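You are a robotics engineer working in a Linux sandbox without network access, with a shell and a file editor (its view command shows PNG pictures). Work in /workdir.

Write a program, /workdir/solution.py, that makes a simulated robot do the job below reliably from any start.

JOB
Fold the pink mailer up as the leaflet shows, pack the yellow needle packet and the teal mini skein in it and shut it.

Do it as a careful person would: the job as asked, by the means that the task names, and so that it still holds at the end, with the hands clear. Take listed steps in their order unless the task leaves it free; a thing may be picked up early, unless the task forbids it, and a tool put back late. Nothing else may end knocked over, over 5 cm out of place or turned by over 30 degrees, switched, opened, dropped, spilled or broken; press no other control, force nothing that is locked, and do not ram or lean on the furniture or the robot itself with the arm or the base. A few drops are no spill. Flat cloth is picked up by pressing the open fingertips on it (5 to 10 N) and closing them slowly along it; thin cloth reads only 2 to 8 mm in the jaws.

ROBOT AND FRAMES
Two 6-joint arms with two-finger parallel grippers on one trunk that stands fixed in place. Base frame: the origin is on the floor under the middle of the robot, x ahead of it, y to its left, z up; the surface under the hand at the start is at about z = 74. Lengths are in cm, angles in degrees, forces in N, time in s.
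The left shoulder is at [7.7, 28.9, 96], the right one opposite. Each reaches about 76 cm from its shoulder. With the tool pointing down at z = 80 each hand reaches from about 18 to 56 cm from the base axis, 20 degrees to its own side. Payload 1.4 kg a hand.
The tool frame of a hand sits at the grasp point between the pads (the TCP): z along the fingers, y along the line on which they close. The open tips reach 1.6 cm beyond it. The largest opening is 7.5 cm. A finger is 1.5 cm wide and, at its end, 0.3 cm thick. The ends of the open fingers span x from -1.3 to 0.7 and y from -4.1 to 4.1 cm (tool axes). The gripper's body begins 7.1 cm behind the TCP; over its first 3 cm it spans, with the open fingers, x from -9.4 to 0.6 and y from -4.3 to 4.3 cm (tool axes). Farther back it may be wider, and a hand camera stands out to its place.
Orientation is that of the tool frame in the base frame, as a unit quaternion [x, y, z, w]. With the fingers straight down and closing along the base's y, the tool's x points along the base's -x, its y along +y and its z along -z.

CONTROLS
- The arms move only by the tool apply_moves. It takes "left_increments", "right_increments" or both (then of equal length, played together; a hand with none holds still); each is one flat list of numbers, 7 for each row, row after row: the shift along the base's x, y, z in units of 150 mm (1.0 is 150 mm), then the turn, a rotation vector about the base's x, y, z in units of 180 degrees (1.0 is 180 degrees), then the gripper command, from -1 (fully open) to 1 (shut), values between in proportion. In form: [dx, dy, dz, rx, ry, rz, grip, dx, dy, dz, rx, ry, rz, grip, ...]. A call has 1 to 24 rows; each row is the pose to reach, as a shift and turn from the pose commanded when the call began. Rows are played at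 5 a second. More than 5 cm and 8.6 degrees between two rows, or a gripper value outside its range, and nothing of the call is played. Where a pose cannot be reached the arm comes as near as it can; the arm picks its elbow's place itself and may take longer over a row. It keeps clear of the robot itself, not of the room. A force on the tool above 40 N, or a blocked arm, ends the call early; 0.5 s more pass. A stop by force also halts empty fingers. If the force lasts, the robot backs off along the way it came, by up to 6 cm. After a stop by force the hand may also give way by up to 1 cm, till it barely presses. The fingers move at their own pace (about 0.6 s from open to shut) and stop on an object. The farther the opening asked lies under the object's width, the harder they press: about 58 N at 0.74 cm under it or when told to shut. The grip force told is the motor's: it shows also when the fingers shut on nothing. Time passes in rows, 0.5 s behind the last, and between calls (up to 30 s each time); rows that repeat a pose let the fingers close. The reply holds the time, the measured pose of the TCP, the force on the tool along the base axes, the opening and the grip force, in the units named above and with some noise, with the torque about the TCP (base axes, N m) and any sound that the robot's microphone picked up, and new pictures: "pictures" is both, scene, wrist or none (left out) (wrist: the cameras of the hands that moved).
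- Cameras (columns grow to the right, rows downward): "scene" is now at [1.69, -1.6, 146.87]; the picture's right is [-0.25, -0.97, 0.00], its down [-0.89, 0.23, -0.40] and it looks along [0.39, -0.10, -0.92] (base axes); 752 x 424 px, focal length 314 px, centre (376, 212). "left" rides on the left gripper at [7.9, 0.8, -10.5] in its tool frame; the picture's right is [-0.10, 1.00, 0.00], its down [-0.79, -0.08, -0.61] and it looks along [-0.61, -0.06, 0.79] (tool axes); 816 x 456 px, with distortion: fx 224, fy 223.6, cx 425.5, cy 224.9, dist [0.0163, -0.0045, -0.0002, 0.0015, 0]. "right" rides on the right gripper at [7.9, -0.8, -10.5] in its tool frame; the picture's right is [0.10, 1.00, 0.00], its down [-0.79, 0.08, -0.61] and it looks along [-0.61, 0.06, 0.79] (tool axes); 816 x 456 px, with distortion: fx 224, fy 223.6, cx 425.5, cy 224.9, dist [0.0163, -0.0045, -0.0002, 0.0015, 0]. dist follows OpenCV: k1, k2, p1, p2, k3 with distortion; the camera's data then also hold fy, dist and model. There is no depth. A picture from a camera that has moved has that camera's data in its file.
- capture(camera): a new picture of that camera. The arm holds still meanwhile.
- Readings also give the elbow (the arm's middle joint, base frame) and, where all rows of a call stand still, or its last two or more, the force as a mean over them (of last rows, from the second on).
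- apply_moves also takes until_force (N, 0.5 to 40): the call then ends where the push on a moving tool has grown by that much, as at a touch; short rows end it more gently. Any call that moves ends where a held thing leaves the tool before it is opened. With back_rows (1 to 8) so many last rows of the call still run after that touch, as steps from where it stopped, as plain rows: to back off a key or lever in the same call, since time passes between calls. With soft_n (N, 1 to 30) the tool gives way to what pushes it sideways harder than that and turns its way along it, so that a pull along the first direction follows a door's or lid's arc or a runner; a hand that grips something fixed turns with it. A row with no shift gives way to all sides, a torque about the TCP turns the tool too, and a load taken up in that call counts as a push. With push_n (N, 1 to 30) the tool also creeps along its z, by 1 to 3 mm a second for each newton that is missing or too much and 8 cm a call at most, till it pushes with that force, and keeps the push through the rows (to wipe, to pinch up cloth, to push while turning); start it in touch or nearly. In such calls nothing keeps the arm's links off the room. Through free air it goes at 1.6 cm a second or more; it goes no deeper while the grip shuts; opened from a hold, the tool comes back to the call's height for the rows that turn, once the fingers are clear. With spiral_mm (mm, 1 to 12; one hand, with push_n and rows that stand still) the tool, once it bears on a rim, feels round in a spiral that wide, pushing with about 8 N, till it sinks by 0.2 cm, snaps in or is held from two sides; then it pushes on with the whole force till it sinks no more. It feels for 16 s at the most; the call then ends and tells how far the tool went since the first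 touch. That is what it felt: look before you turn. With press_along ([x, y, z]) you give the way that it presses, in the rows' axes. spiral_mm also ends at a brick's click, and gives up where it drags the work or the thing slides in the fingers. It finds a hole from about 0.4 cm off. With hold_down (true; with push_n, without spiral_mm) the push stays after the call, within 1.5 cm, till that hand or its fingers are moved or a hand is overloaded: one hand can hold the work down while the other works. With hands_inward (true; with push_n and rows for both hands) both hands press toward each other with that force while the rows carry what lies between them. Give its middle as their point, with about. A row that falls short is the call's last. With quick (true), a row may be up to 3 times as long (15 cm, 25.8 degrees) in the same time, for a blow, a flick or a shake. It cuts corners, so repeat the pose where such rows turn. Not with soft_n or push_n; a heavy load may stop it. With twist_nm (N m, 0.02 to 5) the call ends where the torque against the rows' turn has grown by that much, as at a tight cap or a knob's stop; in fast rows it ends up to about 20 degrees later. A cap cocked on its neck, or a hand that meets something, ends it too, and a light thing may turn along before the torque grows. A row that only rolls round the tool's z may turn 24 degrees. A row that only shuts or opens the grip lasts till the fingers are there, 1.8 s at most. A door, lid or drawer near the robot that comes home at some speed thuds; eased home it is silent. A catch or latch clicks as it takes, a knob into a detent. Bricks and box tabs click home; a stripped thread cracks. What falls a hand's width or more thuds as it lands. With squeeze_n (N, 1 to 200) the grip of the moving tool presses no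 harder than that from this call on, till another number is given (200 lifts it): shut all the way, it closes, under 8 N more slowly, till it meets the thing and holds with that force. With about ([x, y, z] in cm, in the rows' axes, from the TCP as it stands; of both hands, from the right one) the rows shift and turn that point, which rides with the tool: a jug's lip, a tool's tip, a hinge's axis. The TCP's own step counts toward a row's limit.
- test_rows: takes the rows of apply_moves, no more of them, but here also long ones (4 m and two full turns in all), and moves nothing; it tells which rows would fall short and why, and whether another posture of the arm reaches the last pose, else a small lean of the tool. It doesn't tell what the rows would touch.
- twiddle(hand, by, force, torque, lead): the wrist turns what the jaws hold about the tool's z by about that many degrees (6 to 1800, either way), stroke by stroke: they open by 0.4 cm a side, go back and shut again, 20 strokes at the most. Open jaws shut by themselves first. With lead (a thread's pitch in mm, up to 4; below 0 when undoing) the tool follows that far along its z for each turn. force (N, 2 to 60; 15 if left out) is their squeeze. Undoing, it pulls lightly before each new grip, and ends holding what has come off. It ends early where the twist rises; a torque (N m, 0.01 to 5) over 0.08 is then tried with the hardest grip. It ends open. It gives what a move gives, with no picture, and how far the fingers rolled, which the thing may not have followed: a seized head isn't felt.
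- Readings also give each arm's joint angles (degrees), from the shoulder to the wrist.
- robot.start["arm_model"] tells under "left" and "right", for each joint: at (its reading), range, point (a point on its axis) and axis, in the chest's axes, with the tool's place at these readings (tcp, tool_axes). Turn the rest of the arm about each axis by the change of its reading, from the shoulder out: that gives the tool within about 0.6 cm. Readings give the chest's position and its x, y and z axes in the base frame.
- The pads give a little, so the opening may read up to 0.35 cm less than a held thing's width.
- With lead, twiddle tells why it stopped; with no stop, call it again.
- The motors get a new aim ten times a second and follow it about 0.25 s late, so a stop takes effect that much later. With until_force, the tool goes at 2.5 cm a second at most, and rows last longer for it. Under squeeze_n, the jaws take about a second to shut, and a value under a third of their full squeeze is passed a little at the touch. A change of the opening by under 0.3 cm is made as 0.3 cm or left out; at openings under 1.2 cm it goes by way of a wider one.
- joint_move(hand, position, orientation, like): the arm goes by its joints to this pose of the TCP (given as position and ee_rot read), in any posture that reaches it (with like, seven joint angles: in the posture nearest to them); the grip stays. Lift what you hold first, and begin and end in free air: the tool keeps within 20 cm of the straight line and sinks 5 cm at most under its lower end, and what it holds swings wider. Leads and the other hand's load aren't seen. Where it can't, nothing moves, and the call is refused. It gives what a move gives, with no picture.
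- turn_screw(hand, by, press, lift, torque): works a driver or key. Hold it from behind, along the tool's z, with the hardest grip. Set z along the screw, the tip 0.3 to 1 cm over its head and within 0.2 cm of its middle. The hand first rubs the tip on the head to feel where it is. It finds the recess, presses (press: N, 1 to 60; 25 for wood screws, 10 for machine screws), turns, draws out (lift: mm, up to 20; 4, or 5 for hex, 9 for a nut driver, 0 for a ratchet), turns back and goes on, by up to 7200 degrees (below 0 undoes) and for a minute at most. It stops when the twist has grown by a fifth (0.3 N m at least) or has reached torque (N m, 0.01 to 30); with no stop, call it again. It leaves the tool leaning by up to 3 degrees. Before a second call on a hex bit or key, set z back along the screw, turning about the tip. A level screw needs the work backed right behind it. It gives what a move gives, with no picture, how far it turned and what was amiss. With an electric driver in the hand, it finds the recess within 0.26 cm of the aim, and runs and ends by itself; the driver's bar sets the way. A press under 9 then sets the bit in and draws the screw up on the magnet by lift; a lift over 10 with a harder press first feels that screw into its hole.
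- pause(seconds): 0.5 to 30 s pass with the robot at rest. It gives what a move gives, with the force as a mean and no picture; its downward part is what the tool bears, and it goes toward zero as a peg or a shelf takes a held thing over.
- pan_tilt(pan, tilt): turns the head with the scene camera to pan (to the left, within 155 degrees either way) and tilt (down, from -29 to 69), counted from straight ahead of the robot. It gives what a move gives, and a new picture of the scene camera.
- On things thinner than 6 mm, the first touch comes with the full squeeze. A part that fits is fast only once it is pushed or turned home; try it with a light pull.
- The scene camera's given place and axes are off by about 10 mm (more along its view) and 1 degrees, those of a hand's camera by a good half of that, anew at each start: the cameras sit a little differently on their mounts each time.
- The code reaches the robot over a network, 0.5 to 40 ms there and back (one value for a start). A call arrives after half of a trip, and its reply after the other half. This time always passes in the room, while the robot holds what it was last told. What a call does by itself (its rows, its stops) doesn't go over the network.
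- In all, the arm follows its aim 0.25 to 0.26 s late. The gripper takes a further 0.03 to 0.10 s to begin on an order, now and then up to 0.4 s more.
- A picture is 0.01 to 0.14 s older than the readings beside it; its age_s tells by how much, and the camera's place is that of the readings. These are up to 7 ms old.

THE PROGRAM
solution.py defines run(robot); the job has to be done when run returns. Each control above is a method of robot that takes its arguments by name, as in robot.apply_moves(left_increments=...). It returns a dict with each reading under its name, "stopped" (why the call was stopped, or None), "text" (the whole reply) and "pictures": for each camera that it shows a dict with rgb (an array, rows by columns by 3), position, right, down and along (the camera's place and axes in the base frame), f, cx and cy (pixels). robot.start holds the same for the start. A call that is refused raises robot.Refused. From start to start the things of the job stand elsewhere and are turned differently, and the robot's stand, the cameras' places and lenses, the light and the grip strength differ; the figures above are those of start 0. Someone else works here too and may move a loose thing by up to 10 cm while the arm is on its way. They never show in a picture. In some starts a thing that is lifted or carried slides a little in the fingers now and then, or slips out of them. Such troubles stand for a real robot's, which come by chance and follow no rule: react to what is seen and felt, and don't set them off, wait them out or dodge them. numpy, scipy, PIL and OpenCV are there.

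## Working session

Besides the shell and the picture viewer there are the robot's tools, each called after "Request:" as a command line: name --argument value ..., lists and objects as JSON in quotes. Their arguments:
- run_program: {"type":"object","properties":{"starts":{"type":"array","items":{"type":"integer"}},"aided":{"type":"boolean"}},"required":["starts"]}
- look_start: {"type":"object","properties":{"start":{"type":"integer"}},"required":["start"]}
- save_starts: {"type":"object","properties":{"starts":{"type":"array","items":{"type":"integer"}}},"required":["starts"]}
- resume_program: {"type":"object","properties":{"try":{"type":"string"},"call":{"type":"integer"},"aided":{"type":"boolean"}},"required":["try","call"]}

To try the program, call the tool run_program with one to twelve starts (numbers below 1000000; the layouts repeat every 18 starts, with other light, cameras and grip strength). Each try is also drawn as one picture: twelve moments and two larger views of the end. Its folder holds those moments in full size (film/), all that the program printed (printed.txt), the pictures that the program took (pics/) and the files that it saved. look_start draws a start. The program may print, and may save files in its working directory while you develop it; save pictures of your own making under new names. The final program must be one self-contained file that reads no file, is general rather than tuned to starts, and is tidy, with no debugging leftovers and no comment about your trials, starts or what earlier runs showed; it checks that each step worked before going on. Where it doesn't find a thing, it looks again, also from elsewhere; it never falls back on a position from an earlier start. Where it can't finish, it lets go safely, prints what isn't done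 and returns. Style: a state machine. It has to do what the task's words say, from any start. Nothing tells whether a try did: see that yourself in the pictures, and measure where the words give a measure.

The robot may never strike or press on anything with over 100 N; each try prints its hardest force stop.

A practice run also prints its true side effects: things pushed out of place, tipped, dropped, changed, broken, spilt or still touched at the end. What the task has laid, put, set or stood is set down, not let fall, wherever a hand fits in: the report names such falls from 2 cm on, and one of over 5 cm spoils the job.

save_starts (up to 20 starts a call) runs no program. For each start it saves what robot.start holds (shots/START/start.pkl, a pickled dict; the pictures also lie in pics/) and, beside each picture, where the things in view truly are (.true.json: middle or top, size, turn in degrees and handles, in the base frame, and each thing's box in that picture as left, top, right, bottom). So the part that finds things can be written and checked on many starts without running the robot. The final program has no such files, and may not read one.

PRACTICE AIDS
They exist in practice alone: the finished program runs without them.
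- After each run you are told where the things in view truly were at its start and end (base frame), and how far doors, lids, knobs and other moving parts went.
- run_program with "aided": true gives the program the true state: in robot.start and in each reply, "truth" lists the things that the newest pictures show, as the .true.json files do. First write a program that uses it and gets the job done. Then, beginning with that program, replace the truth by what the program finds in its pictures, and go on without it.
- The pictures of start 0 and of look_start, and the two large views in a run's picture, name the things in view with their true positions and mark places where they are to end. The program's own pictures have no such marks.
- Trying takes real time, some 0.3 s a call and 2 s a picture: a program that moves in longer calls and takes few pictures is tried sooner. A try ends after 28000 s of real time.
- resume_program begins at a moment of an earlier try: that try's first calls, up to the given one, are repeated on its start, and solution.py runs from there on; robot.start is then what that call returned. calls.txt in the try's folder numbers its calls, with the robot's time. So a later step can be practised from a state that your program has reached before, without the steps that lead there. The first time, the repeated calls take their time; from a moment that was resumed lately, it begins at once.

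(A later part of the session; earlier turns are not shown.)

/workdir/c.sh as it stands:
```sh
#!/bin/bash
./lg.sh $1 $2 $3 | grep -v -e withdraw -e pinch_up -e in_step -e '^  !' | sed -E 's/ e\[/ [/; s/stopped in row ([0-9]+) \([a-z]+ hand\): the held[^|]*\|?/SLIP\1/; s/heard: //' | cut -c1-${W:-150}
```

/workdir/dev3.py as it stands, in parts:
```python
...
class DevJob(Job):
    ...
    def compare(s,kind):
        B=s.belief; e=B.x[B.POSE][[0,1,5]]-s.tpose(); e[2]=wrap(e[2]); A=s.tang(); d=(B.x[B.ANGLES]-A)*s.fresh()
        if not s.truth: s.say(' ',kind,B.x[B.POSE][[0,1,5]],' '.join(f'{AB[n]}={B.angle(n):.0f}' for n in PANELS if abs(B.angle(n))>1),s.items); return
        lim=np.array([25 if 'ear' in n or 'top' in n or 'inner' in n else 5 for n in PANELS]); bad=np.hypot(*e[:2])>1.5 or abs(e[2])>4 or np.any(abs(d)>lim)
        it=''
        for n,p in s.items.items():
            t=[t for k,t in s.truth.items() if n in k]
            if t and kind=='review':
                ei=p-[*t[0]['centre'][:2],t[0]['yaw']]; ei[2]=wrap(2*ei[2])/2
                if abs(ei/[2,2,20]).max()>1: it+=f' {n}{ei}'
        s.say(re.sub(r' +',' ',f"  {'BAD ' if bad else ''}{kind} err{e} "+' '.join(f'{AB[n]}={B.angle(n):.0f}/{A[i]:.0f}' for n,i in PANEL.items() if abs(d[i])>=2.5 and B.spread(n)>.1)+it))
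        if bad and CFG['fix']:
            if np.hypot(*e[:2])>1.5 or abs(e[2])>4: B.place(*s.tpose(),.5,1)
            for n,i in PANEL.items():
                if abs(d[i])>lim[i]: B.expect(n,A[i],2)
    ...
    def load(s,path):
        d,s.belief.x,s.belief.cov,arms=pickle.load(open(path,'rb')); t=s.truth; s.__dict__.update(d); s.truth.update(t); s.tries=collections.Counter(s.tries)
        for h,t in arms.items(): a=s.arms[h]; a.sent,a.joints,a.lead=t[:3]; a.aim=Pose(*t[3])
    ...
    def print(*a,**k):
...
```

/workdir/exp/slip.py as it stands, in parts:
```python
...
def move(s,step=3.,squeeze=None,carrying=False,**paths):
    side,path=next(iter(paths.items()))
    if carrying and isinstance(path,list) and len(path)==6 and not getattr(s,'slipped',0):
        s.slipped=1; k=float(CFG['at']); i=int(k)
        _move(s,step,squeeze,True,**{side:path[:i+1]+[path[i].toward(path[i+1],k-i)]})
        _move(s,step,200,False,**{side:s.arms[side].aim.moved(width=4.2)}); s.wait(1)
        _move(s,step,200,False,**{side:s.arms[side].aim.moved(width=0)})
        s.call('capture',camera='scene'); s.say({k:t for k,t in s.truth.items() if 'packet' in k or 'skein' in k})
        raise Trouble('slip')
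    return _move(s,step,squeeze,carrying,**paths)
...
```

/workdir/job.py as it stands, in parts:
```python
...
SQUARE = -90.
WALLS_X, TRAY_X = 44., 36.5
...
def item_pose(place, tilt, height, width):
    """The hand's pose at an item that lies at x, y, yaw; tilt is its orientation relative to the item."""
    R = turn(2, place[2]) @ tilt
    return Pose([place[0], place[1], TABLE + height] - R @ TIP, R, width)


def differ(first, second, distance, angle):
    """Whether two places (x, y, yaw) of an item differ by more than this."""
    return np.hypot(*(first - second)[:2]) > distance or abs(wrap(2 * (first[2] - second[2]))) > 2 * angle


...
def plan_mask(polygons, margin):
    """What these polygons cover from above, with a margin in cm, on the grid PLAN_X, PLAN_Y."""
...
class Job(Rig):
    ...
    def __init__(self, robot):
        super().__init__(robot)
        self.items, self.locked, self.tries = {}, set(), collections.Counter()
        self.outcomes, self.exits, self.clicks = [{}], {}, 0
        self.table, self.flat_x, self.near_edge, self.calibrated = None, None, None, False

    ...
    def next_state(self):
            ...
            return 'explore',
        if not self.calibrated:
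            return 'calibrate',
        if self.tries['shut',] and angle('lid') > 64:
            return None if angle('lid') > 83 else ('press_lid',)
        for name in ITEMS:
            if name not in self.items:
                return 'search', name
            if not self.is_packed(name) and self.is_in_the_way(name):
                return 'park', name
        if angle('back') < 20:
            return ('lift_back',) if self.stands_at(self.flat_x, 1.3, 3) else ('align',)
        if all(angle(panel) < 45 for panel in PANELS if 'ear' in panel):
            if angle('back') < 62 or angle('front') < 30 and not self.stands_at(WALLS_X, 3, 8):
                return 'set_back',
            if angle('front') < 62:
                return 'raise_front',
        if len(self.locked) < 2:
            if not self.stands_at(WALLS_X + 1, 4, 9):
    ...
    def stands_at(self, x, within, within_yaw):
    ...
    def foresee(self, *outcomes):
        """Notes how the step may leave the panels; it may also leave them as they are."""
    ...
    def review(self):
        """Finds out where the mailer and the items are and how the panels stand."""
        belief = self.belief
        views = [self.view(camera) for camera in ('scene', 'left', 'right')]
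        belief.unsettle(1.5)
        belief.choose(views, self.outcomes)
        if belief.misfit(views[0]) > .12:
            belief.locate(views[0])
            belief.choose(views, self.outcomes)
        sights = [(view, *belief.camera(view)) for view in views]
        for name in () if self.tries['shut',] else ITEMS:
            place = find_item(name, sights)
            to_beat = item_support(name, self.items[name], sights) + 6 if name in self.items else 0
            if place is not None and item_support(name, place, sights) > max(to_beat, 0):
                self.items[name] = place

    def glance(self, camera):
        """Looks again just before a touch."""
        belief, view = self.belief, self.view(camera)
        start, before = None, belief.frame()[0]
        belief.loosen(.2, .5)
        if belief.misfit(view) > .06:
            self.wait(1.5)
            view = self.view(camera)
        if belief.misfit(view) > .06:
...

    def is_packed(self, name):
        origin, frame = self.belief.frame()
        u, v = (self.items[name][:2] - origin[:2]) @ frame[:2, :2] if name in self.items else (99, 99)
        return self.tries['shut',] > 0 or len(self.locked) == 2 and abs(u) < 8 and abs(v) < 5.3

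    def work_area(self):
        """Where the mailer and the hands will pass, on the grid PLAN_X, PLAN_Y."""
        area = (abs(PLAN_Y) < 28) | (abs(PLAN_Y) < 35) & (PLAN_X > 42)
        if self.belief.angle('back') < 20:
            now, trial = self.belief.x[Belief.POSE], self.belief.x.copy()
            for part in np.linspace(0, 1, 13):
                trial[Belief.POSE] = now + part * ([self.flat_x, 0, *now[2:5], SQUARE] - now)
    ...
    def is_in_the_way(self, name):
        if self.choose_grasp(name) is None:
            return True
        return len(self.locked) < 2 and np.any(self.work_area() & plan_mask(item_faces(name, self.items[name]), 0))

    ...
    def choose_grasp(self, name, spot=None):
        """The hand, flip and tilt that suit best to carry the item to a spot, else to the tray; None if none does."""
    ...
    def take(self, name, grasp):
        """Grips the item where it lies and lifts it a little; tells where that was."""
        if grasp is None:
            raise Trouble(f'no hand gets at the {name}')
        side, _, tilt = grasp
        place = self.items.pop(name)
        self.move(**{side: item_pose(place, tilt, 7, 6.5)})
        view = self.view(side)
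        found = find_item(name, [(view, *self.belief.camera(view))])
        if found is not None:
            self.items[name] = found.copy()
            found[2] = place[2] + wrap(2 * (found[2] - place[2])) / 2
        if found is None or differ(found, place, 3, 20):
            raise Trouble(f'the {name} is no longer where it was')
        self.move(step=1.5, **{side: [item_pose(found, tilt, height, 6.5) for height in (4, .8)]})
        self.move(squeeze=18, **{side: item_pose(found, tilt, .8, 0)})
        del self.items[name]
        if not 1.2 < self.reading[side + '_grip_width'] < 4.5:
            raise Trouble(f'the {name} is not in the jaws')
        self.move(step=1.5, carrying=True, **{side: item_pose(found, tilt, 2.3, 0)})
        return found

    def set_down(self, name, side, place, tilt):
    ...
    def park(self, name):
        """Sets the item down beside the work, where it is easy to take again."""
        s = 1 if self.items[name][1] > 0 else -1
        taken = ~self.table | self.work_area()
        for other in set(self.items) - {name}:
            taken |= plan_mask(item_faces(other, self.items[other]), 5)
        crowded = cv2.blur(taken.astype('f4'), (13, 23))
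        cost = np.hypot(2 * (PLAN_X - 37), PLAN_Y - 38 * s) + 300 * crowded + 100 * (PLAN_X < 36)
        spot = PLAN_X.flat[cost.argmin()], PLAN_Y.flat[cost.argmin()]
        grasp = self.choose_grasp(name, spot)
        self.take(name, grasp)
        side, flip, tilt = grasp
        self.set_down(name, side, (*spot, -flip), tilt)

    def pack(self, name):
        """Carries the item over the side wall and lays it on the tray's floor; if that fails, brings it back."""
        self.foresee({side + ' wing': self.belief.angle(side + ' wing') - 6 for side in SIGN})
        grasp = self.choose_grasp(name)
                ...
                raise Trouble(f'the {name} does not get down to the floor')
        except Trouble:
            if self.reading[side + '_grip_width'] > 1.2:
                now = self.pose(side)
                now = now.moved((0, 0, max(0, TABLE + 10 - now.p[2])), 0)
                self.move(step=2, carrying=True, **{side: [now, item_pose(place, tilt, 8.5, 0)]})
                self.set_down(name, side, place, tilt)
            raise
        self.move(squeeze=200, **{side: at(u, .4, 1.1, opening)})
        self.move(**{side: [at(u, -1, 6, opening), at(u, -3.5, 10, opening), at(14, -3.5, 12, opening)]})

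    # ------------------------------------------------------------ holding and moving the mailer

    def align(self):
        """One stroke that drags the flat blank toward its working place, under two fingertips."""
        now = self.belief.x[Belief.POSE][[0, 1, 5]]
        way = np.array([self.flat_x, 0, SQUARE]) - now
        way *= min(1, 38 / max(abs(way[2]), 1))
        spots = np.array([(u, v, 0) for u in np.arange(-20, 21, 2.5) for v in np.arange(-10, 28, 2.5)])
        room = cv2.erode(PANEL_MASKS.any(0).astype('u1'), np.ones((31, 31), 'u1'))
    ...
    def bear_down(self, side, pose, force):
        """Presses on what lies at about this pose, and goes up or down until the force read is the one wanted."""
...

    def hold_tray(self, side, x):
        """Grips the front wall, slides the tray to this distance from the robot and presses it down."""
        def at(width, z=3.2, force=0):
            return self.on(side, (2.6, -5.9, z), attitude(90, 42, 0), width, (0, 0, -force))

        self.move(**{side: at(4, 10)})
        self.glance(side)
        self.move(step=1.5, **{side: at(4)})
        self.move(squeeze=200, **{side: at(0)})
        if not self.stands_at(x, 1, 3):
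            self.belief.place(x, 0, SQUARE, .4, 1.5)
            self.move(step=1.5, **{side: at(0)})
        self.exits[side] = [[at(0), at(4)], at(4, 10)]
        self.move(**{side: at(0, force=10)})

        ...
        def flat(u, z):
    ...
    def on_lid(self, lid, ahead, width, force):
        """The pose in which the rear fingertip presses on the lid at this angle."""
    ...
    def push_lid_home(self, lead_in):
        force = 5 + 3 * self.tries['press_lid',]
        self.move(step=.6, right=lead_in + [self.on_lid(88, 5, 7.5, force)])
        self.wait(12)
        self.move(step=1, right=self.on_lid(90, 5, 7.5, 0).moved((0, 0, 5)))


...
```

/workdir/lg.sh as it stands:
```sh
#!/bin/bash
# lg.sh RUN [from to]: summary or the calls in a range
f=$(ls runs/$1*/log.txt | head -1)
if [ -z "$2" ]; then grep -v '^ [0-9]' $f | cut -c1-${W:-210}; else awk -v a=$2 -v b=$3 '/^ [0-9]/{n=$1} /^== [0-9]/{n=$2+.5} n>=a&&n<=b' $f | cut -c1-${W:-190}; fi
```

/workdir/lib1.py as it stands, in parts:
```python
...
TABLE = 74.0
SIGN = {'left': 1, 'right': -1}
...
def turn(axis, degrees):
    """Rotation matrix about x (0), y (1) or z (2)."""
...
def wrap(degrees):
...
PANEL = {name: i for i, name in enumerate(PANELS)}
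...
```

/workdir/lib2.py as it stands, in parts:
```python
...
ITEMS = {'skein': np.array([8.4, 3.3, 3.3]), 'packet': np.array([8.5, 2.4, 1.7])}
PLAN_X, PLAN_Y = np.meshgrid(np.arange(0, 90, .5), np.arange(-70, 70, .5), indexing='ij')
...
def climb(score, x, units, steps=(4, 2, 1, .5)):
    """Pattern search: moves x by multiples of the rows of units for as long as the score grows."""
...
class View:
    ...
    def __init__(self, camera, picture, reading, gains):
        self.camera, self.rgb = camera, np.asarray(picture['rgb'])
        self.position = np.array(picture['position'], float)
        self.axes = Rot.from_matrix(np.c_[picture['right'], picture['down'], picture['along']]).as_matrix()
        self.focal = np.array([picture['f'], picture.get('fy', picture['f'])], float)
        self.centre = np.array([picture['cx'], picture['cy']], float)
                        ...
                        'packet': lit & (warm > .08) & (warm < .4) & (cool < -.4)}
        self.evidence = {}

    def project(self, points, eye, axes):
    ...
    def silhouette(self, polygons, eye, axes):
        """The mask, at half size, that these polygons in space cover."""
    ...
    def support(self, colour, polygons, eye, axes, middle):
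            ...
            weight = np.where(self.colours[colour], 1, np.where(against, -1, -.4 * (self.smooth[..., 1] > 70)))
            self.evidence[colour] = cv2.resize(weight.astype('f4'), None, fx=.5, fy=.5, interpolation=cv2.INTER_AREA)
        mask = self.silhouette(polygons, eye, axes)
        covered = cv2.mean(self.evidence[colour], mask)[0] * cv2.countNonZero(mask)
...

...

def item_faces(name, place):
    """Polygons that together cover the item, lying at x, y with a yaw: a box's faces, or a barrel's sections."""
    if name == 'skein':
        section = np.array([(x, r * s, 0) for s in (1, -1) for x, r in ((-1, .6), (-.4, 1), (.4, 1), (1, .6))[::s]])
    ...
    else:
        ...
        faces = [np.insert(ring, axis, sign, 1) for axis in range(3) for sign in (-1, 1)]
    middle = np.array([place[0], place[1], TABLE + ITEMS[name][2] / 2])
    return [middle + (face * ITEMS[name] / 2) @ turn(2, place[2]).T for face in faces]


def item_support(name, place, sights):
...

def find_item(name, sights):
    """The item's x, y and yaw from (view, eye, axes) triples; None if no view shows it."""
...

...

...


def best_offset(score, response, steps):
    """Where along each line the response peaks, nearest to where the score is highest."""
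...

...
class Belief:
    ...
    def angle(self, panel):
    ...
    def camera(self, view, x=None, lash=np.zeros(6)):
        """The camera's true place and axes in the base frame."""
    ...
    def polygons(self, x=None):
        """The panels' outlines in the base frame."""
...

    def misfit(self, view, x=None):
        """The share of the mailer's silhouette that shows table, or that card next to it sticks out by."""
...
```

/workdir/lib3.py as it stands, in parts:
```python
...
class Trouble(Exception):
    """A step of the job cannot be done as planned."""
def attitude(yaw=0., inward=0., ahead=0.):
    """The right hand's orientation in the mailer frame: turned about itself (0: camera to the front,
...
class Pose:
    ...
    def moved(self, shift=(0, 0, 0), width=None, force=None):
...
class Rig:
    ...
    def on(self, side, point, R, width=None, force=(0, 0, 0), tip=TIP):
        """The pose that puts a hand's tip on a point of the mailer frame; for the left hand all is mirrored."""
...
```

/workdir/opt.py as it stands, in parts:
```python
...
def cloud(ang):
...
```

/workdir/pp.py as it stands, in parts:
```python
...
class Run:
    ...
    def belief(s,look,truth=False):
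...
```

```bash
cd /workdir; python3 - <<'P'
import re
def sub(f,a,b,n=1):
    s=open(f).read(); assert s.count(a)>=1,(f,a); assert n==0 or s.count(a)==n,(f,a,s.count(a)); open(f,'w').write(s.replace(a,b))
# ---- lib2
sub('lib2.py','''        self.evidence = {}
''','''        self.evidence, self.screened = {}, 0
''')
sub('lib2.py','''            self.evidence[colour] = cv2.resize(weight.astype('f4'), None, fx=.5, fy=.5, interpolation=cv2.INTER_AREA)
''','''            weight = cv2.resize(weight.astype('f4'), None, fx=.5, fy=.5, interpolation=cv2.INTER_AREA)
            self.evidence[colour] = np.where(self.screened, np.maximum(weight, 0), weight)
''')
sub('lib2.py','''def item_faces(name, place):
    """Polygons that together cover the item, lying at x, y with a yaw: a box's faces, or a barrel's sections."""
''','''def item_frame(name, place):
    """The middle and the axes of an item that lies or leans at x, y, yaw, pitch."""
    R = turn(2, place[2]) @ turn(1, -place[3])
    return np.array([place[0], place[1], TABLE + abs(R[2]) @ ITEMS[name] / 2]), R


def item_faces(name, place):
    """Polygons that together cover the item: a box's faces, or a barrel's sections."""
''')
sub('lib2.py','''    middle = np.array([place[0], place[1], TABLE + ITEMS[name][2] / 2])
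    return [middle + (face * ITEMS[name] / 2) @ turn(2, place[2]).T for face in faces]
''','''    middle, R = item_frame(name, place)
    return [middle + (face * ITEMS[name] / 2) @ R.T for face in faces]
''')
s=open('lib2.py').read(); a=s.index('def find_item'); b=s.index('def best_offset')
s=s[:a]+'''def find_item(name, sights, pitch=0):
    """The item's place from (view, eye, axes) triples, lying flat or leaning by about pitch; None if none shows it."""
    places, height = [], item_frame(name, (0, 0, 0, pitch))[0][2] - TABLE
    for view, eye, axes in sights:
        plan = view.plan(view.colours[name], eye, axes, height)
        peak = np.unravel_index(cv2.GaussianBlur(plan, (0, 0), 5).argmax(), plan.shape)
        blob = (plan > .5) & (np.hypot(PLAN_X - PLAN_X[peak], PLAN_Y - PLAN_Y[peak]) < 9)
        if blob.sum() > 1.3 * ITEMS[name][0] * ITEMS[name][1]:
            places += [np.array([PLAN_X[blob].mean(), PLAN_Y[blob].mean(), yaw, pitch])
                       for yaw in range(-90, 270 if pitch else 90, 15)]

    def score(place):
        return item_support(name, place, sights)

    return climb(score, max(places, key=score), np.diag([.2, .2, 2., 2.])[:4 if pitch else 3])[1] if places else None


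'''+s[b:]
open('lib2.py','w').write(s)
sub('lib2.py','''    def misfit(self, view, x=None):''','''    def sight(self, view):
        """The view with its camera's place and axes; notes where walls that face the camera screen the tray's floor."""
        (eye, axes), (origin, frame), polygons = self.camera(view), self.frame(), self.polygons()
        u, v, _ = (eye - origin) @ frame
        facing = {'front': v < -6, 'right outer': u > 9, 'right top': u > 9, 'left outer': u < -9, 'left top': u < -9}
        walls = [polygons[PANEL[panel]] for panel in facing if facing[panel] and self.angle(panel) > 60]
        view.screened = view.silhouette(walls, eye, axes) if walls else 0
        return view, eye, axes

    def misfit(self, view, x=None):''')
# ---- job
sub('job.py','''    """The hand's pose at an item that lies at x, y, yaw; tilt is its orientation relative to the item."""''','''    """The hand's pose at an item that lies at this place; tilt is its orientation relative to the item."""''')
sub('job.py','''    """Whether two places (x, y, yaw) of an item differ by more than this."""''','''    """Whether two places of an item differ by more than this."""''')
sub('job.py','''self.items, self.locked, self.tries = {}, set(), collections.Counter()''','''self.items, self.astray, self.locked, self.tries = {}, set(), set(), collections.Counter()''')
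sub('job.py','''            if not self.is_packed(name) and self.is_in_the_way(name):
                return 'park', name
''','''            if not self.is_packed(name) and self.is_in_tray(name, self.items[name]):
                return 'lay_again', name
            if not self.is_packed(name) and self.is_in_the_way(name):
                return 'park', name
''')
sub('job.py','''        sights = [(view, *belief.camera(view)) for view in views]
        for name in () if self.tries['shut',] else ITEMS:
            place = find_item(name, sights)
            to_beat = item_support(name, self.items[name], sights) + 6 if name in self.items else 0
            if place is not None and item_support(name, place, sights) > max(to_beat, 0):
                self.items[name] = place
''','''        for name in () if self.tries['shut',] else ITEMS:
            self.look_for(name, views)

    def look_for(self, name, views):
        """Notes where the item is, if that fits the views better than what was known. It may lean in the tray."""
        sights = [self.belief.sight(view) for view in views]
        to_beat = max(item_support(name, self.items[name], sights) + 6, 0) if name in self.items else 0
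        for pitch in (0, 50) if name in self.astray else (0,):
            place = find_item(name, sights, pitch)
            if place is not None and (not pitch or place[3] > 15 and self.is_in_tray(name, place)):
                support = item_support(name, place, sights)
                if support > to_beat:
                    self.items[name], to_beat = place, support + 3
''')
sub('job.py','''    def is_packed(self, name):
        origin, frame = self.belief.frame()
        u, v = (self.items[name][:2] - origin[:2]) @ frame[:2, :2] if name in self.items else (99, 99)
        return self.tries['shut',] > 0 or len(self.locked) == 2 and abs(u) < 8 and abs(v) < 5.3

    def work_area(self):
        """Where the mailer and the hands will pass, on the grid PLAN_X, PLAN_Y."""
''','''    def in_mailer_frame(self, name, place):
        """The item's middle, and the direction of its length toward the front."""
        (origin, frame), (middle, R) = self.belief.frame(), item_frame(name, place)
        length = R[:, 0] @ frame
        return (middle - origin) @ frame, length * (-1 if length[1] > 0 else 1)

    def is_in_tray(self, name, place):
        return len(self.locked) == 2 and np.all(abs(self.in_mailer_frame(name, place)[0][:2]) < (9, 6))

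    def is_packed(self, name):
        """Whether the item was laid in the tray, or lies flat in it where the hand cannot take it again."""
        if self.tries['shut',] or name not in self.items:
            return self.tries['shut',] > 0
        across, _, up = self.in_mailer_frame(name, self.items[name])[1]
        settled = abs(up) < .25 and (abs(across) > .65 or self.tries['lay_again', name] >= 2)
        return self.is_in_tray(name, self.items[name]) and (name not in self.astray or settled)

    def work_area(self):
        """Where the mailer and the hands will pass, on the grid PLAN_X, PLAN_Y."""
        if len(self.locked) == 2:
            return (abs(PLAN_Y) < 15) & (abs(PLAN_X - TRAY_X) < 12)
''')
sub('job.py','''        return len(self.locked) < 2 and np.any(self.work_area() & plan_mask(item_faces(name, self.items[name]), 0))''','''        return np.any(self.work_area() & plan_mask(item_faces(name, self.items[name]), 0))''')
sub('job.py','''        found = find_item(name, [(view, *self.belief.camera(view))])
''','''        found = find_item(name, [self.belief.sight(view)])
''')
sub('job.py','''        views = [self.view(camera) for camera in ('scene', 'left', 'right')]
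        place = find_item(name, [(view, *self.belief.camera(view)) for view in views])
        if place is not None:
            self.items[name], self.tries['search', name] = place, 0
''','''        self.look_for(name, [self.view(camera) for camera in ('scene', 'left', 'right')])
        if name in self.items:
            self.tries['search', name] = 0
''')
sub('job.py','''        grasp = self.choose_grasp(name, spot)
        self.take(name, grasp)
        side, flip, tilt = grasp
        self.set_down(name, side, (*spot, -flip), tilt)
''','''        grasp = self.choose_grasp(name, spot)
        if grasp is None and len(self.locked) == 2:
            self.hold_tray('right' if s > 0 else 'left', TRAY_X, -7 * s)
            return
        self.take(name, grasp)
        side, flip, tilt = grasp
        self.set_down(name, side, (*spot, -flip, 0), tilt)
''')
sub('job.py','''        origin, frame = self.belief.frame()
        u, opening = 2.5, self.reading[side + '_grip_width'] + 1.4
        for other in filter(self.is_packed, self.items):
            u = 2.5 * SIGN[side] * np.sign((self.items[other][:2] - origin[:2]) @ frame[:2, 0])

        def at(u, v, z, width=0.):
            return self.on(side, (u, v, z), attitude(0, 0, 32), width)

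        try:
''','''        u = self.free_lane(name, side)

        def at(u, v, z):
            return self.on(side, (u, v, z), attitude(0, 0, 32), 0)

        self.astray.add(name)
        try:
''')
sub('job.py','''        self.move(squeeze=200, **{side: at(u, .4, 1.1, opening)})
        self.move(**{side: [at(u, -1, 6, opening), at(u, -3.5, 10, opening), at(14, -3.5, 12, opening)]})
''','''        self.leave_in_tray(name, side, u)

    def free_lane(self, name, side):
        """How far to this hand's side of the tray's middle the item is to lie, beside the other one."""
        others = [other for other in self.items if other != name and self.is_in_tray(other, self.items[other])]
        return 2.5 * SIGN[side] * np.sign(self.in_mailer_frame(others[0], self.items[others[0]])[0][0]) if others else 2.5

    def leave_in_tray(self, name, side, u):
        opening = self.reading[side + '_grip_width'] + 1.4
        self.move(squeeze=200, **{side: self.arms[side].aim.moved(width=opening)})
        self.astray.discard(name)
        self.move(**{side: [self.on(side, point, attitude(0, 0, 32), opening)
                            for point in ((u, -1, 6), (u, -3.5, 10), (14, -3.5, 12))]})

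    def lay_again(self, name):
        """Takes an item that has slipped into the tray, and lays it on the floor; one that leans swings down flat."""
        self.foresee({side + ' wing': self.belief.angle(side + ' wing') - 6 for side in SIGN})
        middle, length = self.in_mailer_frame(name, self.items[name])
        side = 'right' if middle[0] > 0 else 'left'
        middle, length = (point * [-SIGN[side], 1, 1] for point in (middle, length))
        lane, reach = self.free_lane(name, side), 2.5 * length[2]
        start, opening = middle + reach * length, ITEMS[name][1] + 2.2
        start[2] = max(start[2], 1.1)
        yaw = np.clip(np.degrees(np.arctan2(length[0], -length[1])), -20, 20)

        def at(point, yaw, width=0., out=0):
            R = turn(2, yaw) @ attitude(0, np.interp(point[0], (2.5, 5.5), (0, -20)), 22 + 10 * (reach < .5))
            return self.on(side, point - out * R[:, 2], R, width)

        self.move(**{side: [self.on(side, (u, -3.5, 12), attitude(0, 0, 32), opening) for u in (14, 2.5)]})
        self.move(step=1, **{side: [at(start, yaw, opening, 8 - start[2] / 2), at(start, yaw, opening)]})
        self.move(squeeze=10, **{side: at(start, yaw)})
        del self.items[name]
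        if not 1.2 < self.reading[side + '_grip_width'] < 4.5:
            raise Trouble(f'the {name} is not in the jaws')
        pitches = np.linspace(np.degrees(np.arcsin(abs(length[2]))), 0, 5)
        arc = [np.array([lane, 4.4 - (4.2 + reach) * c, 1.1 + (4.2 + reach) * s]) for c, s in map(cos_sin, pitches)]
        self.move(step=.7, carrying=True, **{side: [at(start + [0, .4, 1], yaw), at(arc[0] + [0, 0, 1], 0)]
                                             + [at(point, 0) for point in arc]})
        self.leave_in_tray(name, side, lane)
''')
sub('job.py','''    def hold_tray(self, side, x):
        """Grips the front wall, slides the tray to this distance from the robot and presses it down."""''','''    def hold_tray(self, side, x, y=0):
        """Grips the front wall, slides the tray to this place and presses it down."""''')
sub('job.py','''        if not self.stands_at(x, 1, 3):
            self.belief.place(x, 0, SQUARE, .4, 1.5)''','''        if y or not self.stands_at(x, 1, 3):
            self.belief.place(x, y, SQUARE, .4, 1.5)''')
sub('job.py','''        force = 5 + 3 * self.tries['press_lid',]
        self.move(step=.6, right=lead_in + [self.on_lid(88, 5, 7.5, force)])
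''','''        self.move(step=.6, right=lead_in + [self.on_lid(88, 5, 7.5, 5)])
        self.bear_down('right', self.on_lid(91, 5, 7.5, 0), 9 + 3 * self.tries['press_lid',])
''')
sub('dev3.py',"ei=p-[*t[0]['centre'][:2],t[0]['yaw']]; ei[2]=wrap(2*ei[2])/2","ei=p[:3]-[*t[0]['centre'][:2],t[0]['yaw']]; ei[2]=wrap(2*ei[2])/2")
sub('dev3.py',"if abs(ei/[2,2,20]).max()>1: it+=f' {n}{ei}'","if abs(ei/[2,2,20]).max()>1 or n in s.astray: it+=f' {n}{ei} p{p[3]:.0f}/{t[0].get(\"tilt\",0)}'")
sub('dev3.py',"s.tries=collections.Counter(s.tries)","s.tries=collections.Counter(s.tries); s.items={k:np.append(p,0)[:4] for k,p in s.items.items()}")
P
grep -n "items\[" dry.py dry2.py | head; python3 - <<'P'
from pp import *
r=Run('102_start49')
for L in [l for l in r.looks if l['kind']=='review'][:3]:
    B=r.belief(L); B.x=L['after']; S=[B.sight(r.view(k)) for k in range(L['first'],L['last'])]
    for n in ITEMS:
        for p in (0,50):
            q=find_item(n,S,p); print(n,q,None if q is None else round(item_support(n,q,S),1),end=' | ')
    print()
P
```

```text
dry.py:33:        import job; p=s.items[name].copy(); job.find_item=lambda *a:p.copy(); s.belief.camera=lambda v:(0,0); return Job.take(s,name,grasp)
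dry.py:34:    def pack(s,name): Job.pack(s,name); s.items[name]=np.r_[s.belief.frame()[0][0],3 if name=='skein' else -3,0]
skein [36.5  3.3 -4.   0. ] 42.5 | skein [35.8  3.1 -4.   6. ] 45.9 | packet [34.4 -6.5 15.   0. ] 1.4 | packet [ 33.   -6.2 168.   52. ] 53.0 | 
skein [35.9  3.3  0.   0. ] 41.3 | skein [35.7  3.2 -5.   6. ] 44.6 | packet [ 34.3  -6.7 -16.    0. ] 1.6 | packet [ 33.2  -6.1 175.   54. ] 52.1 | 
skein [36.1  3.1  4.   0. ] 43.4 | skein [35.9  3.1 -3.   6. ] 46.8 | packet [34.3 -6.9 12.   0. ] 2.5 | packet [ 33.2  -6.1 176.   52. ] 54.4 | 
```

```bash
cd /workdir; sed -i 's/-3,0\]/-3,0,0]/' dry.py; sed -i "s/; s.say({k:t for k,t in s.truth.items() if 'packet' in k or 'skein' in k})/; s.say({k[-6:]:(t['centre'],t['yaw'],t.get('tilt')) for k,t in s.truth.items() if 'packet' in k or 'skein' in k})/" exp/slip.py; python3 mk.py exp/slip.py fix=0 at=2.75 load=101_start49/450
```

```text
(no output)
```

Request:
resume_program --try "101_start49" --call 450 --aided true

```text
start 49: the program ran to its end; ended at 1179 s after 113 calls; force stops 0; side effects: none; picture: runs/103_start49/film.png
truly, at the start (base frame, cm): pink mailer middle [46.7, 12.5, 74.1], turned -131.0 degrees; yellow needle packet middle [47.0, -12.0, 74.8], turned -40.0 degrees; pink mailer inside top [47.0, 12.2, 74.3], turned -131.0 degrees; teal mini skein middle [52.3, 33.0, 75.7], turned -1.0 degrees; pink mailer left front ear middle [47.5, 27.1, 74.1], turned to -0.0 degrees (shut 90.0, open 0.0)
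truly, at the end (base frame, cm): pink mailer right wall top middle [35.0, -9.2, 80.5], turned to 88.3 degrees (shut 90.0, open 0.0); pink mailer left wall top middle [34.5, 8.8, 80.4], turned to 93.0 degrees (shut 90.0, open 0.0); pink mailer right outer wall middle [35.0, -9.6, 77.3], turned to 89.6 degrees (shut 90.0, open 0.0); pink mailer right inner wall middle [35.0, -8.8, 77.4], turned to 91.0 degrees (shut 90.0, open 0.0); pink mailer right lid wing middle [35.1, -8.2, 77.9], turned to 93.8 degrees (shut 90.0, open 0.0); pink mailer left outer wall middle [34.5, 9.1, 77.3], turned to 89.6 degrees (shut 90.0, open 0.0); pink mailer left inner wall middle [34.5, 8.4, 77.3], turned to 86.3 degrees (shut 90.0, open 0.0); pink mailer left lid wing middle [34.6, 7.9, 77.9], turned to 92.8 degrees (shut 90.0, open 0.0); pink mailer lid middle [34.8, -0.2, 80.2], turned to 91.3 degrees (shut 90.0, open 0.0); pink mailer front wall middle [28.8, -0.4, 77.3], turned to 89.4 degrees (shut 90.0, open 0.0); pink mailer tuck flap middle [29.1, -0.3, 77.2], turned to 88.3 degrees (shut 90.0, open 0.0); pink mailer back wall middle [40.6, -0.1, 77.3], turned to 91.0 degrees (shut 90.0, open 0.0)
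truly, parts that move: pink mailer left front ear turns from 90 (shut) to 0 (open) degrees: -0 at the start, -0 to 89.5 on the way, 89.5 at the end; pink mailer right wall top turns from 90 (shut) to 0 (open) degrees: 89.7 at the start, 88.3 to 89.7 on the way, 88.3 at the end; pink mailer left wall top turns from 90 (shut) to 0 (open) degrees: 90.8 at the start, 90.6 to 94.2 on the way, 93 at the end; pink mailer right lid wing turns from 90 (shut) to 0 (open) degrees: 94.1 at the start, 93.8 to 94.1 on the way, 93.8 at the end; pink mailer left lid wing turns from 90 (shut) to 0 (open) degrees: 92.9 at the start, 92.8 to 92.9 on the way, 92.8 at the end; pink mailer right outer wall turns from 90 (shut) to 0 (open) degrees: 89.6 at the start, 89.6 to 89.6 on the way, 89.6 at the end; pink mailer left outer wall turns from 90 (shut) to 0 (open) degrees: 89.6 at the start, 89.6 to 89.6 on the way, 89.6 at the end; pink mailer right inner wall turns from 90 (shut) to 0 (open) degrees: 89.6 at the start, 89.6 to 91 on the way, 91 at the end
pack packet was cut short: slip
lay_again packet was cut short: stopped in row 3 (right hand): the held thing left the tool; the commanded pose is now the
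lay_again packet was cut short: stopped in row 10 (right hand): the held thing left the tool; the commanded pose is now th
shut was cut short: the lid does not go down
Done: the mailer is folded, packed and shut.
```

```bash
cd /workdir; ./c.sh 103_start49 459 560
```

```text
 459 pack:14 R[5.2 -3.5 8.6] [-0.3 -0. -0.1] f[1 0 -1] w2.3 
 460 pack:14 R[5.4 -3.5 8.6] [-0.1 -0. -0.1] f[-1 1 0] w4.2 
 462 pack:14 R[5.5 -3.6 8.6] [-0. -0.1 -0.1] f[1 -1 0] w0.0 
{'packet': ([33.3, -5.1, 78.1], 0.0, 50), ' skein': ([36.2, 3.8, 76.0], 1.0, 22)}
pack packet was cut short: slip
 464 back_off:5 L[-20.9 -5.5 21.9] [-0. 0.2 0.2] f[1 0 -1] w7.5 
 465 back_off:5 R[5. -6.2 15.9] [-0.4 0. 0.1] f[0 1 -1] w1.5 
 BAD review err[ 0.2 -0.8 0.2] LW=99/93 packet[ 0.1 -0.9 -6. ] p52/50
== 471 lay_again packet [ 35.9   0.7 -90. ] front=90 back=89 lid=-11 flap=62 RW=94 LW=93 t=979
 472 lay_again:15 R[2. -3.5 12.1] [-0.5 -0. 0.1] f[0 0 1] w4.6 
 473 lay_again:16 R[5.9 -4.2 5.5] [0.1 -0.3 0.1] f[0 0 0] w4.6 
 474 lay_again:17 R[6. -4. 5.3] [0.2 -0.1 -0.1] f[-1 -1 3] w3.3 [36. 0.6 -89. ] 
 475 lay_again:23 R[5.7 -3.3 6.6] [3.2 -1.5 5.5] f[-2 2 -1] w2.3 [36.1 -0.3 -89. ] SLIP3
lay_again packet was cut short: SLIP3
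 476 back_off:5 L[-21. -5.7 21.4] [-0.1 0.3 0.1] f[0 0 -1] w7.5 
 477 back_off:5 R[3.8 -4.9 13.8] [-0.1 0. -0. ] f[0 0 -1] w3.8 
 review err[ 0.1 -0.8 -0.1] LW=96/93 packet[ 0.2 -0.5 15. ] p50/48
== 485 lay_again packet [ 36.1  -0.3 -89. ] front=90 back=89 lid=-10 flap=62 RW=94 LW=93 t=998
 486 lay_again:15 R[2.5 -3.6 11.9] [-0. -0.1 -0.1] f[1 0 -1] w4.6 
 487 lay_again:16 R[5.3 -3.9 5.2] [0.3 -0.1 -0. ] f[0 -1 1] w4.6 
 488 lay_again:17 R[5.2 -3.6 5.1] [0.1 0.2 -0.2] f[2 -1 0] w2.3 [35.9 -1.1 -90. ] 
 489 lay_again:23 R[2.6 0.3 6.5] [0.1 2. 5.4] f[-1 1 -1] w0.1 [36.1 -1.2 -89. ] flap=56 SLIP10
lay_again packet was cut short: SLIP10
 490 back_off:5 L[-21.8 -5.5 21.3] [-0. 0.2 -0. ] f[1 1 -1] w7.5 
 491 back_off:5 R[2.5 -1.4 14.2] [-0.2 0.1 0.1] f[1 0 0] w1.6 [36.5 -1.3 -89. ] flap=50 
 BAD review err[ 0.2 -0.7 0.3] flap=64/50 RW=97/94 packet[ 0. -1. 7.] p0/0
== 499 shut [ 36.5  -1.3 -89. ] front=90 back=89 lid=-11 flap=50 RW=94 LW=93 t=1020
 500 shut:13 R[-0. 4.7 23.2] [-0. -0.1 0.2] f[0 -3 -1] w6.9 
 BAD glance err[ 0.6 -0.1 0.8] flap=64/50 RW=96/94
 505 shut:15 R[0.2 2.6 17.4] [0.2 0.3 -0.3] f[1 -2 0] w6.9 flap=59 
 506 shut:16 R[0.2 -1.8 13. ] [0.2 2.4 6.8] f[0 -1 3] w5.3 [33.1 -1. -90. ] back=90 lid=-8 flap=80 
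 507 shut:16 R[0.2 -2.8 8.4] [0.2 1.5 2.2] f[1 -3 11] w5.2 [33.3 -1.2 -88. ] t22 back=88 lid=56 
 508 shut:16 R[0.2 -2.7 7.4] [0.2 1.5 1.2] f[1 -4 12] w5.2 [34. -1.1 -87. ] t12 back=85 lid=60 
 509 shut:20 R[-0. -2.6 19.3] [-0. -0.1 -1.1] f[1 -3 0] w7.5 [36.1 -0.7 -83. ] t4 back=90 lid=20 flap=48 
 510 shut:20 R[-0. -2.2 20.4] [-0. 0.2 0. ] f[1 -3 -1] w7.5 [36.2 -0.7 -83. ] t4 
shut was cut short: the lid does not go down
 511 back_off:5 L[-21.3 -5.7 21.5] [-0. 0.3 0.1] f[0 0 0] w7.5 lid=23 flap=49 
 512 back_off:5 R[1.6 6. 26.5] [-1.5 3.7 0.3] f[1 0 0] w7.5 
 review err[ 0.3 -0.7 -0.2] packet[-0.8 -1.5 2. ] p0/0
== 518 reopen [ 36.2  -0.7 -83. ] front=90 back=90 lid=23 flap=49 RW=94 LW=93 t=1061
 519 hold_side_wall:5 L[-11.3 -4.1 8.9] [-0.3 -0.6 -0.1] f[0 0 0] w0.0 
 glance err[ 0.3 -0.8 -0.1] 
 522 hold_side_wall:8 L[-8.2 -3.6 6.3] [0.1 -0.1 0.1] f[0 0 4] w0.0 
 523 bear_down:4 L[-8.8 -3.6 6.1] [-0.5 -0.1 -0.4] f[2 1 12] w0.0 [36.2 -0.5 -84. ] t2 
 524 bear_down:4 L[-8.9 -3.6 6.1] [-0.6 -0.1 -0.2] f[2 1 13] w0.0 [36.1 -0.5 -84. ] t2 
 525 bear_down:4 L[-8.7 -3.6 6. ] [-0.4 -0.1 -0.1] f[1 1 15] w0.0 LT=93 LI=88 
 526 reopen:11 R[9.5 -5.2 19.9] [0.1 -0.5 -0.6] f[0 1 0] w7.5 
 glance err[ 0.4 -0.9 0.4] 
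 529 reopen:13 R[4.1 -1.5 17.4] [0.1 -0.2 -0.2] f[1 0 0] w7.5 
 530 reopen:14 R[3.8 8.6 19.6] [-0.2 -6.1 3.2] f[0 -2 0] w0.3 [36.2 -0.3 -83. ] back=89 lid=-16 flap=46 
 531 reopen:14 R[3.8 14.1 17.4] [-0.2 -0.6 1. ] f[0 -4 2] w0.3 back=88 lid=-40 
 532 reopen:14 R[3.8 14.3 16.9] [-0.2 -0.4 0.5] f[0 0 3] w0.3 flap=41 
 533 reopen:15 lid=-44 flap=46 
 534 reopen:16 R[4. 5.5 19.7] [-0. -0.3 -0.1] f[-2 2 -1] w0.3 [35.3 -0.1 -86. ] back=90 lid=-11 flap=51 
 535 reopen:17 R[18.9 0.4 19.9] [-0.1 0.4 -0.1] f[-1 -2 -1] w5.0 lid=-15 
 review err[ 0.1 -0.8 -0.1] skein[ 1.4 -2.2 1. ] p0/16 packet[ 0.6 -2.3 6. ] p0/0
== 543 shut [ 35.2   0.2 -87. ] front=90 back=90 lid=-15 flap=51 RW=94 LW=93 t=1128
 544 shut:13 R[0.2 5.9 23.3] [0.2 -0.1 -0.3] f[1 -2 -1] w6.9 
 glance err[ 0.7 -0.3 0.6] 
 549 shut:15 R[0.1 2.9 17.8] [0.1 -0. -0.1] f[2 0 4] w6.9 lid=-6 flap=104 
 550 shut:16 R[-0. -2.2 13.2] [-0. 2. 7.] f[0 1 4] w5.2 lid=26 flap=119 
 551 shut:16 R[0.1 -4.4 7.6] [0.1 -0.1 1.4] f[0 1 3] w4.7 lid=60 flap=128 
 552 shut:16 R[0.1 -4.6 5.9] [0.1 -0.4 -0.3] f[0 -1 3] w4.6 lid=71 
 553 push_lid_home:1 R[0.2 -0.8 6.7] [0.2 0.3 -0.1] f[1 0 4] w7.5 [35.1 0. -88. ] front=89 lid=91 flap=89 
 554 bear_down:4 R[0.2 -0.9 6.5] [0.2 0.2 0.1] f[4 -3 16] w7.5 
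 555 bear_down:4 R[0.2 -0.9 6.6] [0.2 0.2 -0.2] f[1 -1 12] w7.5 
 556 push_lid_home:3 
 557 push_lid_home:4 R[-0.1 -1. 11.7] [-0.1 0.1 0.1] f[0 0 -1] w7.5 [34.8 -0.2 -89. ] 
 review err[ 0.2 -0.8 0.6] flap=84/88 packet[ 1.2 -1.6 9. ] p0/0
Done: the mailer is folded, packed and shut.
== end 563 [ 34.8  -0.2 -89. ] base=0 front=89 back=91 lid=91 flap=88 RFE=90 RBE=90 RO=90 RT=88 RI=91 RW=94 LFE=90 LBE=90 LO=90 LT=93 LI=86 LW=93 t=11
```

```bash
cd /workdir; python3 - <<'P'
from opt import *
ang=dict(front=90,back=89,lid=-2,flap=62,RW=94,LW=94,RFE=90,RBE=90,LFE=90,LBE=90,RO=90,RT=90,RI=90,LO=90,LT=90,LI=90)
X,idx=cloud(ang)
for pt,w in (((5.9,-4,5.3),4.2),((4.5,-4,5.3),4.2),((2.5,-4,5.3),4.2),((2.5,-3.3,6),2.4),((2.5,-2.6,4),2.4),((2.5,-1.8,2),2.4),((2.5,-1.6,1.1),3.8)):
    for i in (0,-8):
        print(pt,i,' | '.join(f'{a}: '+score(X,idx,'right',pt,attitude(0,i,a),w,x=36.5,near=.1,say=True) for a in (18,25)))
P
```

```text
(5.9, -4, 5.3) 0 18: body/RW:-0.3 f-/RI:-0.3 f+/front:1.4 | 25: f-/RI:-0.3 body/RW:0.7 cam/plat:1.1
(5.9, -4, 5.3) -8 18: f-/RW:-1.0 body/RW:0.0 f+/front:1.3 | 25: f-/RW:-0.2 cam/plat:1.0 f+/front:1.1
(4.5, -4, 5.3) 0 18: f-/RW:-0.8 body/RW:-0.3 f+/front:1.6 | 25: f-/RW:-0.5 body/RW:0.7 cam/plat:1.1
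(4.5, -4, 5.3) -8 18: f-/RW:0.1 body/RW:0.2 f+/front:1.6 | 25: f-/RW:0.2 cam/plat:1.0 f+/front:1.2
(2.5, -4, 5.3) 0 18: body/RW:0.9 f-/RW:0.9 f+/front:1.4 | 25: body/RW:0.9 cam/plat:1.1 f-/front:1.1
(2.5, -4, 5.3) -8 18: body/flap:0.9 f+/front:1.3 f-/front:1.6 | 25: f+/front:1.0 cam/plat:1.0 f-/front:1.2
(2.5, -3.3, 6) 0 18: body/flap:0.5 motor/flap:1.8 f-/RW:1.9 | 25: body/RW:1.1 cam/plat:1.8 f-/flap:2.0
(2.5, -3.3, 6) -8 18: body/flap:0.3 f-/flap:1.6 motor/flap:1.8 | 25: body/flap:1.2 cam/plat:1.7 f-/flap:1.8
(2.5, -2.6, 4) 0 18: body/RW:0.9 swaym/card:1.1 f-/RW:1.5 | 25: body/RW:0.9 f-/RW:1.6 f+/front:1.8
(2.5, -2.6, 4) -8 18: swaym/card:1.0 body/flap:1.2 f+/lid:1.6 | 25: body/flap:1.4 f+/front:1.7 f-/front:1.9
(2.5, -1.8, 2) 0 18: swaym/card:0.1 body/RW:0.9 f+/lid:1.0 | 25: body/RW:0.9 f-/front:1.2 f+/front:1.3
(2.5, -1.8, 2) -8 18: swaym/card:0.1 f+/lid:0.8 body/lid:0.8 | 25: f+/front:1.2 body/front:1.2 f-/front:1.3
(2.5, -1.6, 1.1) 0 18: swaym/card:0.0 f+/lid:0.8 f-/lid:0.8 | 25: body/RW:0.9 f-/RW:0.9 f+/front:1.0
(2.5, -1.6, 1.1) -8 18: swaym/card:0.0 f+/lid:0.6 body/lid:0.7 | 25: f+/base:0.7 f-/front:1.0 body/front:1.0
```

```bash
cd /workdir; python3 - <<'P'
s=open('job.py').read(); a=s.index('    def lay_again'); b=s.index('    # ------------------------------------------------------------ holding and moving')
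s=s[:a]+'''    def lay_again(self, name):
        """Takes an item that has slipped into the tray, and lays it on the floor; one that leans swings down flat."""
        self.foresee_brushing()
        middle, length = self.in_mailer_frame(name, self.items[name])
        side = 'right' if middle[0] > 0 else 'left'
        middle, length = (vector * [-SIGN[side], 1, 1] for vector in (middle, length))
        lane, reach, opening = self.free_lane(name, side), 2.5 * length[2], ITEMS[name][1] + 2
        u, v, z = np.maximum(middle + reach * length, [0, -5, 1.1])
        yaw = np.clip(np.degrees(np.arctan2(length[0], -length[1])), -20, 20)

        def at(point, yaw=0., width=0., out=0):
            inward, ahead = (-10, 26) if reach > .5 else (-20, 32)
            R = turn(2, yaw) @ attitude(0, np.interp(point[0], (2.5, 5.5), (0, inward)), ahead)
            return self.on(side, point - out * R[:, 2], R, width)

        self.move(**{side: [self.on(side, (way, -3.5, 10), attitude(0, 0, 32), opening) for way in (14, 2.5)]})
        self.move(step=1, **{side: [at((u, v, z), yaw, opening, 6 - z / 2), at((u, v, z), yaw, opening)]})
        self.move(squeeze=18, **{side: at((u, v, z), yaw)})
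        del self.items[name]
        self.check_grip(side, name)
        self.move(step=.7, **{side: [at((u, v + .4, z + .7), yaw), at((lane, v + .4, z + .7)), at((lane, .4 - reach, 1.1))]})
        self.check_grip(side, name)
        self.leave_in_tray(name, side, lane)

'''+s[b:]
def sub(a,b):
    global s
    assert s.count(a)==1,a; s=s.replace(a,b)
sub('''        if not 1.2 < self.reading[side + '_grip_width'] < 4.5:
            raise Trouble(f'the {name} is not in the jaws')
        self.move(step=1.5, carrying=True, **{side: item_pose(found, tilt, 2.3, 0)})
        return found
''','''        self.check_grip(side, name)
        self.move(step=1.5, carrying=True, **{side: item_pose(found, tilt, 2.3, 0)})
        return found

    def check_grip(self, side, name):
        if not 1.2 < self.reading[side + '_grip_width'] < 4.5:
            raise Trouble(f'the {name} is not in the jaws')
''')
sub('''        self.foresee({side + ' wing': self.belief.angle(side + ' wing') - 6 for side in SIGN})
''','''        self.foresee_brushing()
''')
sub('''    def free_lane(self''','''    def foresee_brushing(self):
        self.foresee({panel: self.belief.angle(panel) - 6 for panel in ('left wing', 'right wing', 'flap')})

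    def free_lane(self''')
sub("self.bear_down('right', self.on_lid(91, 5, 7.5, 0), 9 + 3 * self.tries['press_lid',])","self.bear_down('right', self.on_lid(90, 5, 7.5, 0), 8 + 3 * self.tries['press_lid',])")
open('job.py','w').write(s)
P
grep -n "def choose" -A32 lib2.py; python3 mk.py exp/slip.py fix=0 at=2.75 until=shut load=101_start49/450
```

```text
453:    def choose(self, views, outcomes):
454-        """Takes on the outcome that silhouettes and edges bear out best."""
455-        trials = [copy.deepcopy(self) for _ in outcomes]
456-        values = np.array([trial.fit_silhouette(views, outcome) for trial, outcome in zip(trials, outcomes)])
457-        for k in np.flatnonzero(values > values.max() - 60):
458-            values[k] += trials[k].update(views, (12, 8, 5, 3, 3))
459-        self.x, self.cov = trials[values.argmax()].x, trials[values.argmax()].cov
```

Request:
resume_program --try "101_start49" --call 450 --aided true

```text
start 49: the program ran to its end; ended at 997 s after 33 calls; force stops 0; side effects: none; picture: runs/104_start49/film.png
truly, at the start (base frame, cm): pink mailer middle [46.7, 12.5, 74.1], turned -131.0 degrees; yellow needle packet middle [47.0, -12.0, 74.8], turned -40.0 degrees; pink mailer inside top [47.0, 12.2, 74.3], turned -131.0 degrees; teal mini skein middle [52.3, 33.0, 75.7], turned -1.0 degrees; pink mailer left front ear middle [47.5, 27.1, 74.1], turned to -0.0 degrees (shut 90.0, open 0.0)
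truly, at the end (base frame, cm): pink mailer middle [37.3, 2.6, 74.1], turned -87.0 degrees; yellow needle packet middle [38.6, -2.4, 75.1], turned 1.0 degrees; pink mailer inside top [37.7, 2.7, 74.3], turned -87.0 degrees; teal mini skein middle [37.5, 5.6, 76.0], turned 3.0 degrees; pink mailer left wall top middle [36.8, 11.6, 80.5], turned to 89.5 degrees (shut 90.0, open 0.0); pink mailer left lid wing middle [41.7, 11.0, 86.6], turned to 92.9 degrees (shut 90.0, open 0.0); pink mailer left outer wall middle [36.8, 12.0, 77.3], turned to 89.6 degrees (shut 90.0, open 0.0); pink mailer left inner wall middle [36.8, 11.3, 77.4], turned to 89.9 degrees (shut 90.0, open 0.0); pink mailer right wall top middle [37.9, -6.4, 80.5], turned to 87.0 degrees (shut 90.0, open 0.0); pink mailer right lid wing middle [42.7, -5.2, 86.6], turned to 90.4 degrees (shut 90.0, open 0.0); pink mailer right outer wall middle [37.9, -6.7, 77.3], turned to 89.6 degrees (shut 90.0, open 0.0); pink mailer right inner wall middle [37.8, -6.0, 77.4], turned to 92.3 degrees (shut 90.0, open 0.0); pink mailer front wall middle [31.4, 2.3, 77.3], turned to 88.9 degrees (shut 90.0, open 0.0); pink mailer tuck flap middle [43.5, 3.0, 93.5], turned to 61.4 degrees (shut 90.0, open 0.0); pink mailer lid middle [44.5, 3.1, 86.1], turned to -10.6 degrees (shut 90.0, open 0.0); pink mailer back wall middle [43.3, 3.0, 77.3], turned to 88.9 degrees (shut 90.0, open 0.0)
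truly, parts that move: pink mailer left front ear turns from 90 (shut) to 0 (open) degrees: -0 at the start, -0 to -0 on the way, -0 at the end; pink mailer right wall top turns from 90 (shut) to 0 (open) degrees: 89.7 at the start, 87 to 89.7 on the way, 87 at the end; pink mailer left wall top turns from 90 (shut) to 0 (open) degrees: 90.8 at the start, 89.5 to 90.8 on the way, 89.5 at the end; pink mailer right lid wing turns from 90 (shut) to 0 (open) degrees: 94.1 at the start, 90.4 to 94.1 on the way, 90.4 at the end; pink mailer left lid wing turns from 90 (shut) to 0 (open) degrees: 92.9 at the start, 92.9 to 92.9 on the way, 92.9 at the end; pink mailer right outer wall turns from 90 (shut) to 0 (open) degrees: 89.6 at the start, 89.6 to 89.6 on the way, 89.6 at the end; pink mailer left outer wall turns from 90 (shut) to 0 (open) degrees: 89.6 at the start, 89.5 to 89.6 on the way, 89.6 at the end; pink mailer right inner wall turns from 90 (shut) to 0 (open) degrees: 89.6 at the start, 89.6 to 92.3 on the way, 92.3 at the end
pack packet was cut short: slip
```

```bash
cd /workdir; ./c.sh 104_start49 463 560
```

```text
 464 back_off:5 L[-20.9 -5.5 21.9] [-0. 0.2 0.2] f[1 0 -1] w7.5 
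 465 back_off:5 R[5. -6.2 15.9] [-0.4 0. 0.1] f[0 1 -1] w1.5 
 BAD review err[ 0.2 -0.8 0.2] LW=99/93 packet[ 0.1 -1. -6. ] p52/50
== 471 lay_again packet [ 35.9   0.7 -90. ] front=90 back=89 lid=-11 flap=62 RW=94 LW=93 t=979
 472 lay_again:15 R[2. -3.5 10.1] [-0.5 0. 0.1] f[0 0 1] w4.4 
 473 lay_again:16 R[6.3 -4.7 6.1] [0.4 -0.8 0.7] f[-4 -7 27] w4.4 [35.9 0.6 -89. ] t3 front=91 
 474 lay_again:17 R[6.8 -4.8 6.2] [0.9 -0.9 0.8] f[-3 -7 27] w2.6 
 475 lay_again:20 R[2.1 -0.6 1.6] [-0.4 1. 0.5] f[1 0 7] w2.3 [37.9 3.5 -89. ] front=88 lid=-13 RT=87 RI=92 LT=90 LI=90 
 476 leave_in_tray:2 R[2. -0.7 1.5] [-0.5 0.9 0.4] f[0 0 6] w3.7 [37.6 3.1 -87. ] RW=90 
 477 leave_in_tray:4 R[14.2 -3.6 12.1] [0.2 -0.1 0.1] f[-1 0 0] w3.7 [37.3 2.6 -87. ] lid=-11 
 review err[ 0.2 -0.7 0.5] 
== end 483 [ 37.3   2.6 -87. ] base=0 front=89 back=89 lid=-11 flap=61 RFE=90 RBE=90 RO=90 RT=87 RI=92 RW=90 LFE=90 LBE=90 LO=90 LT=90 LI=90 LW=93 t=9
```

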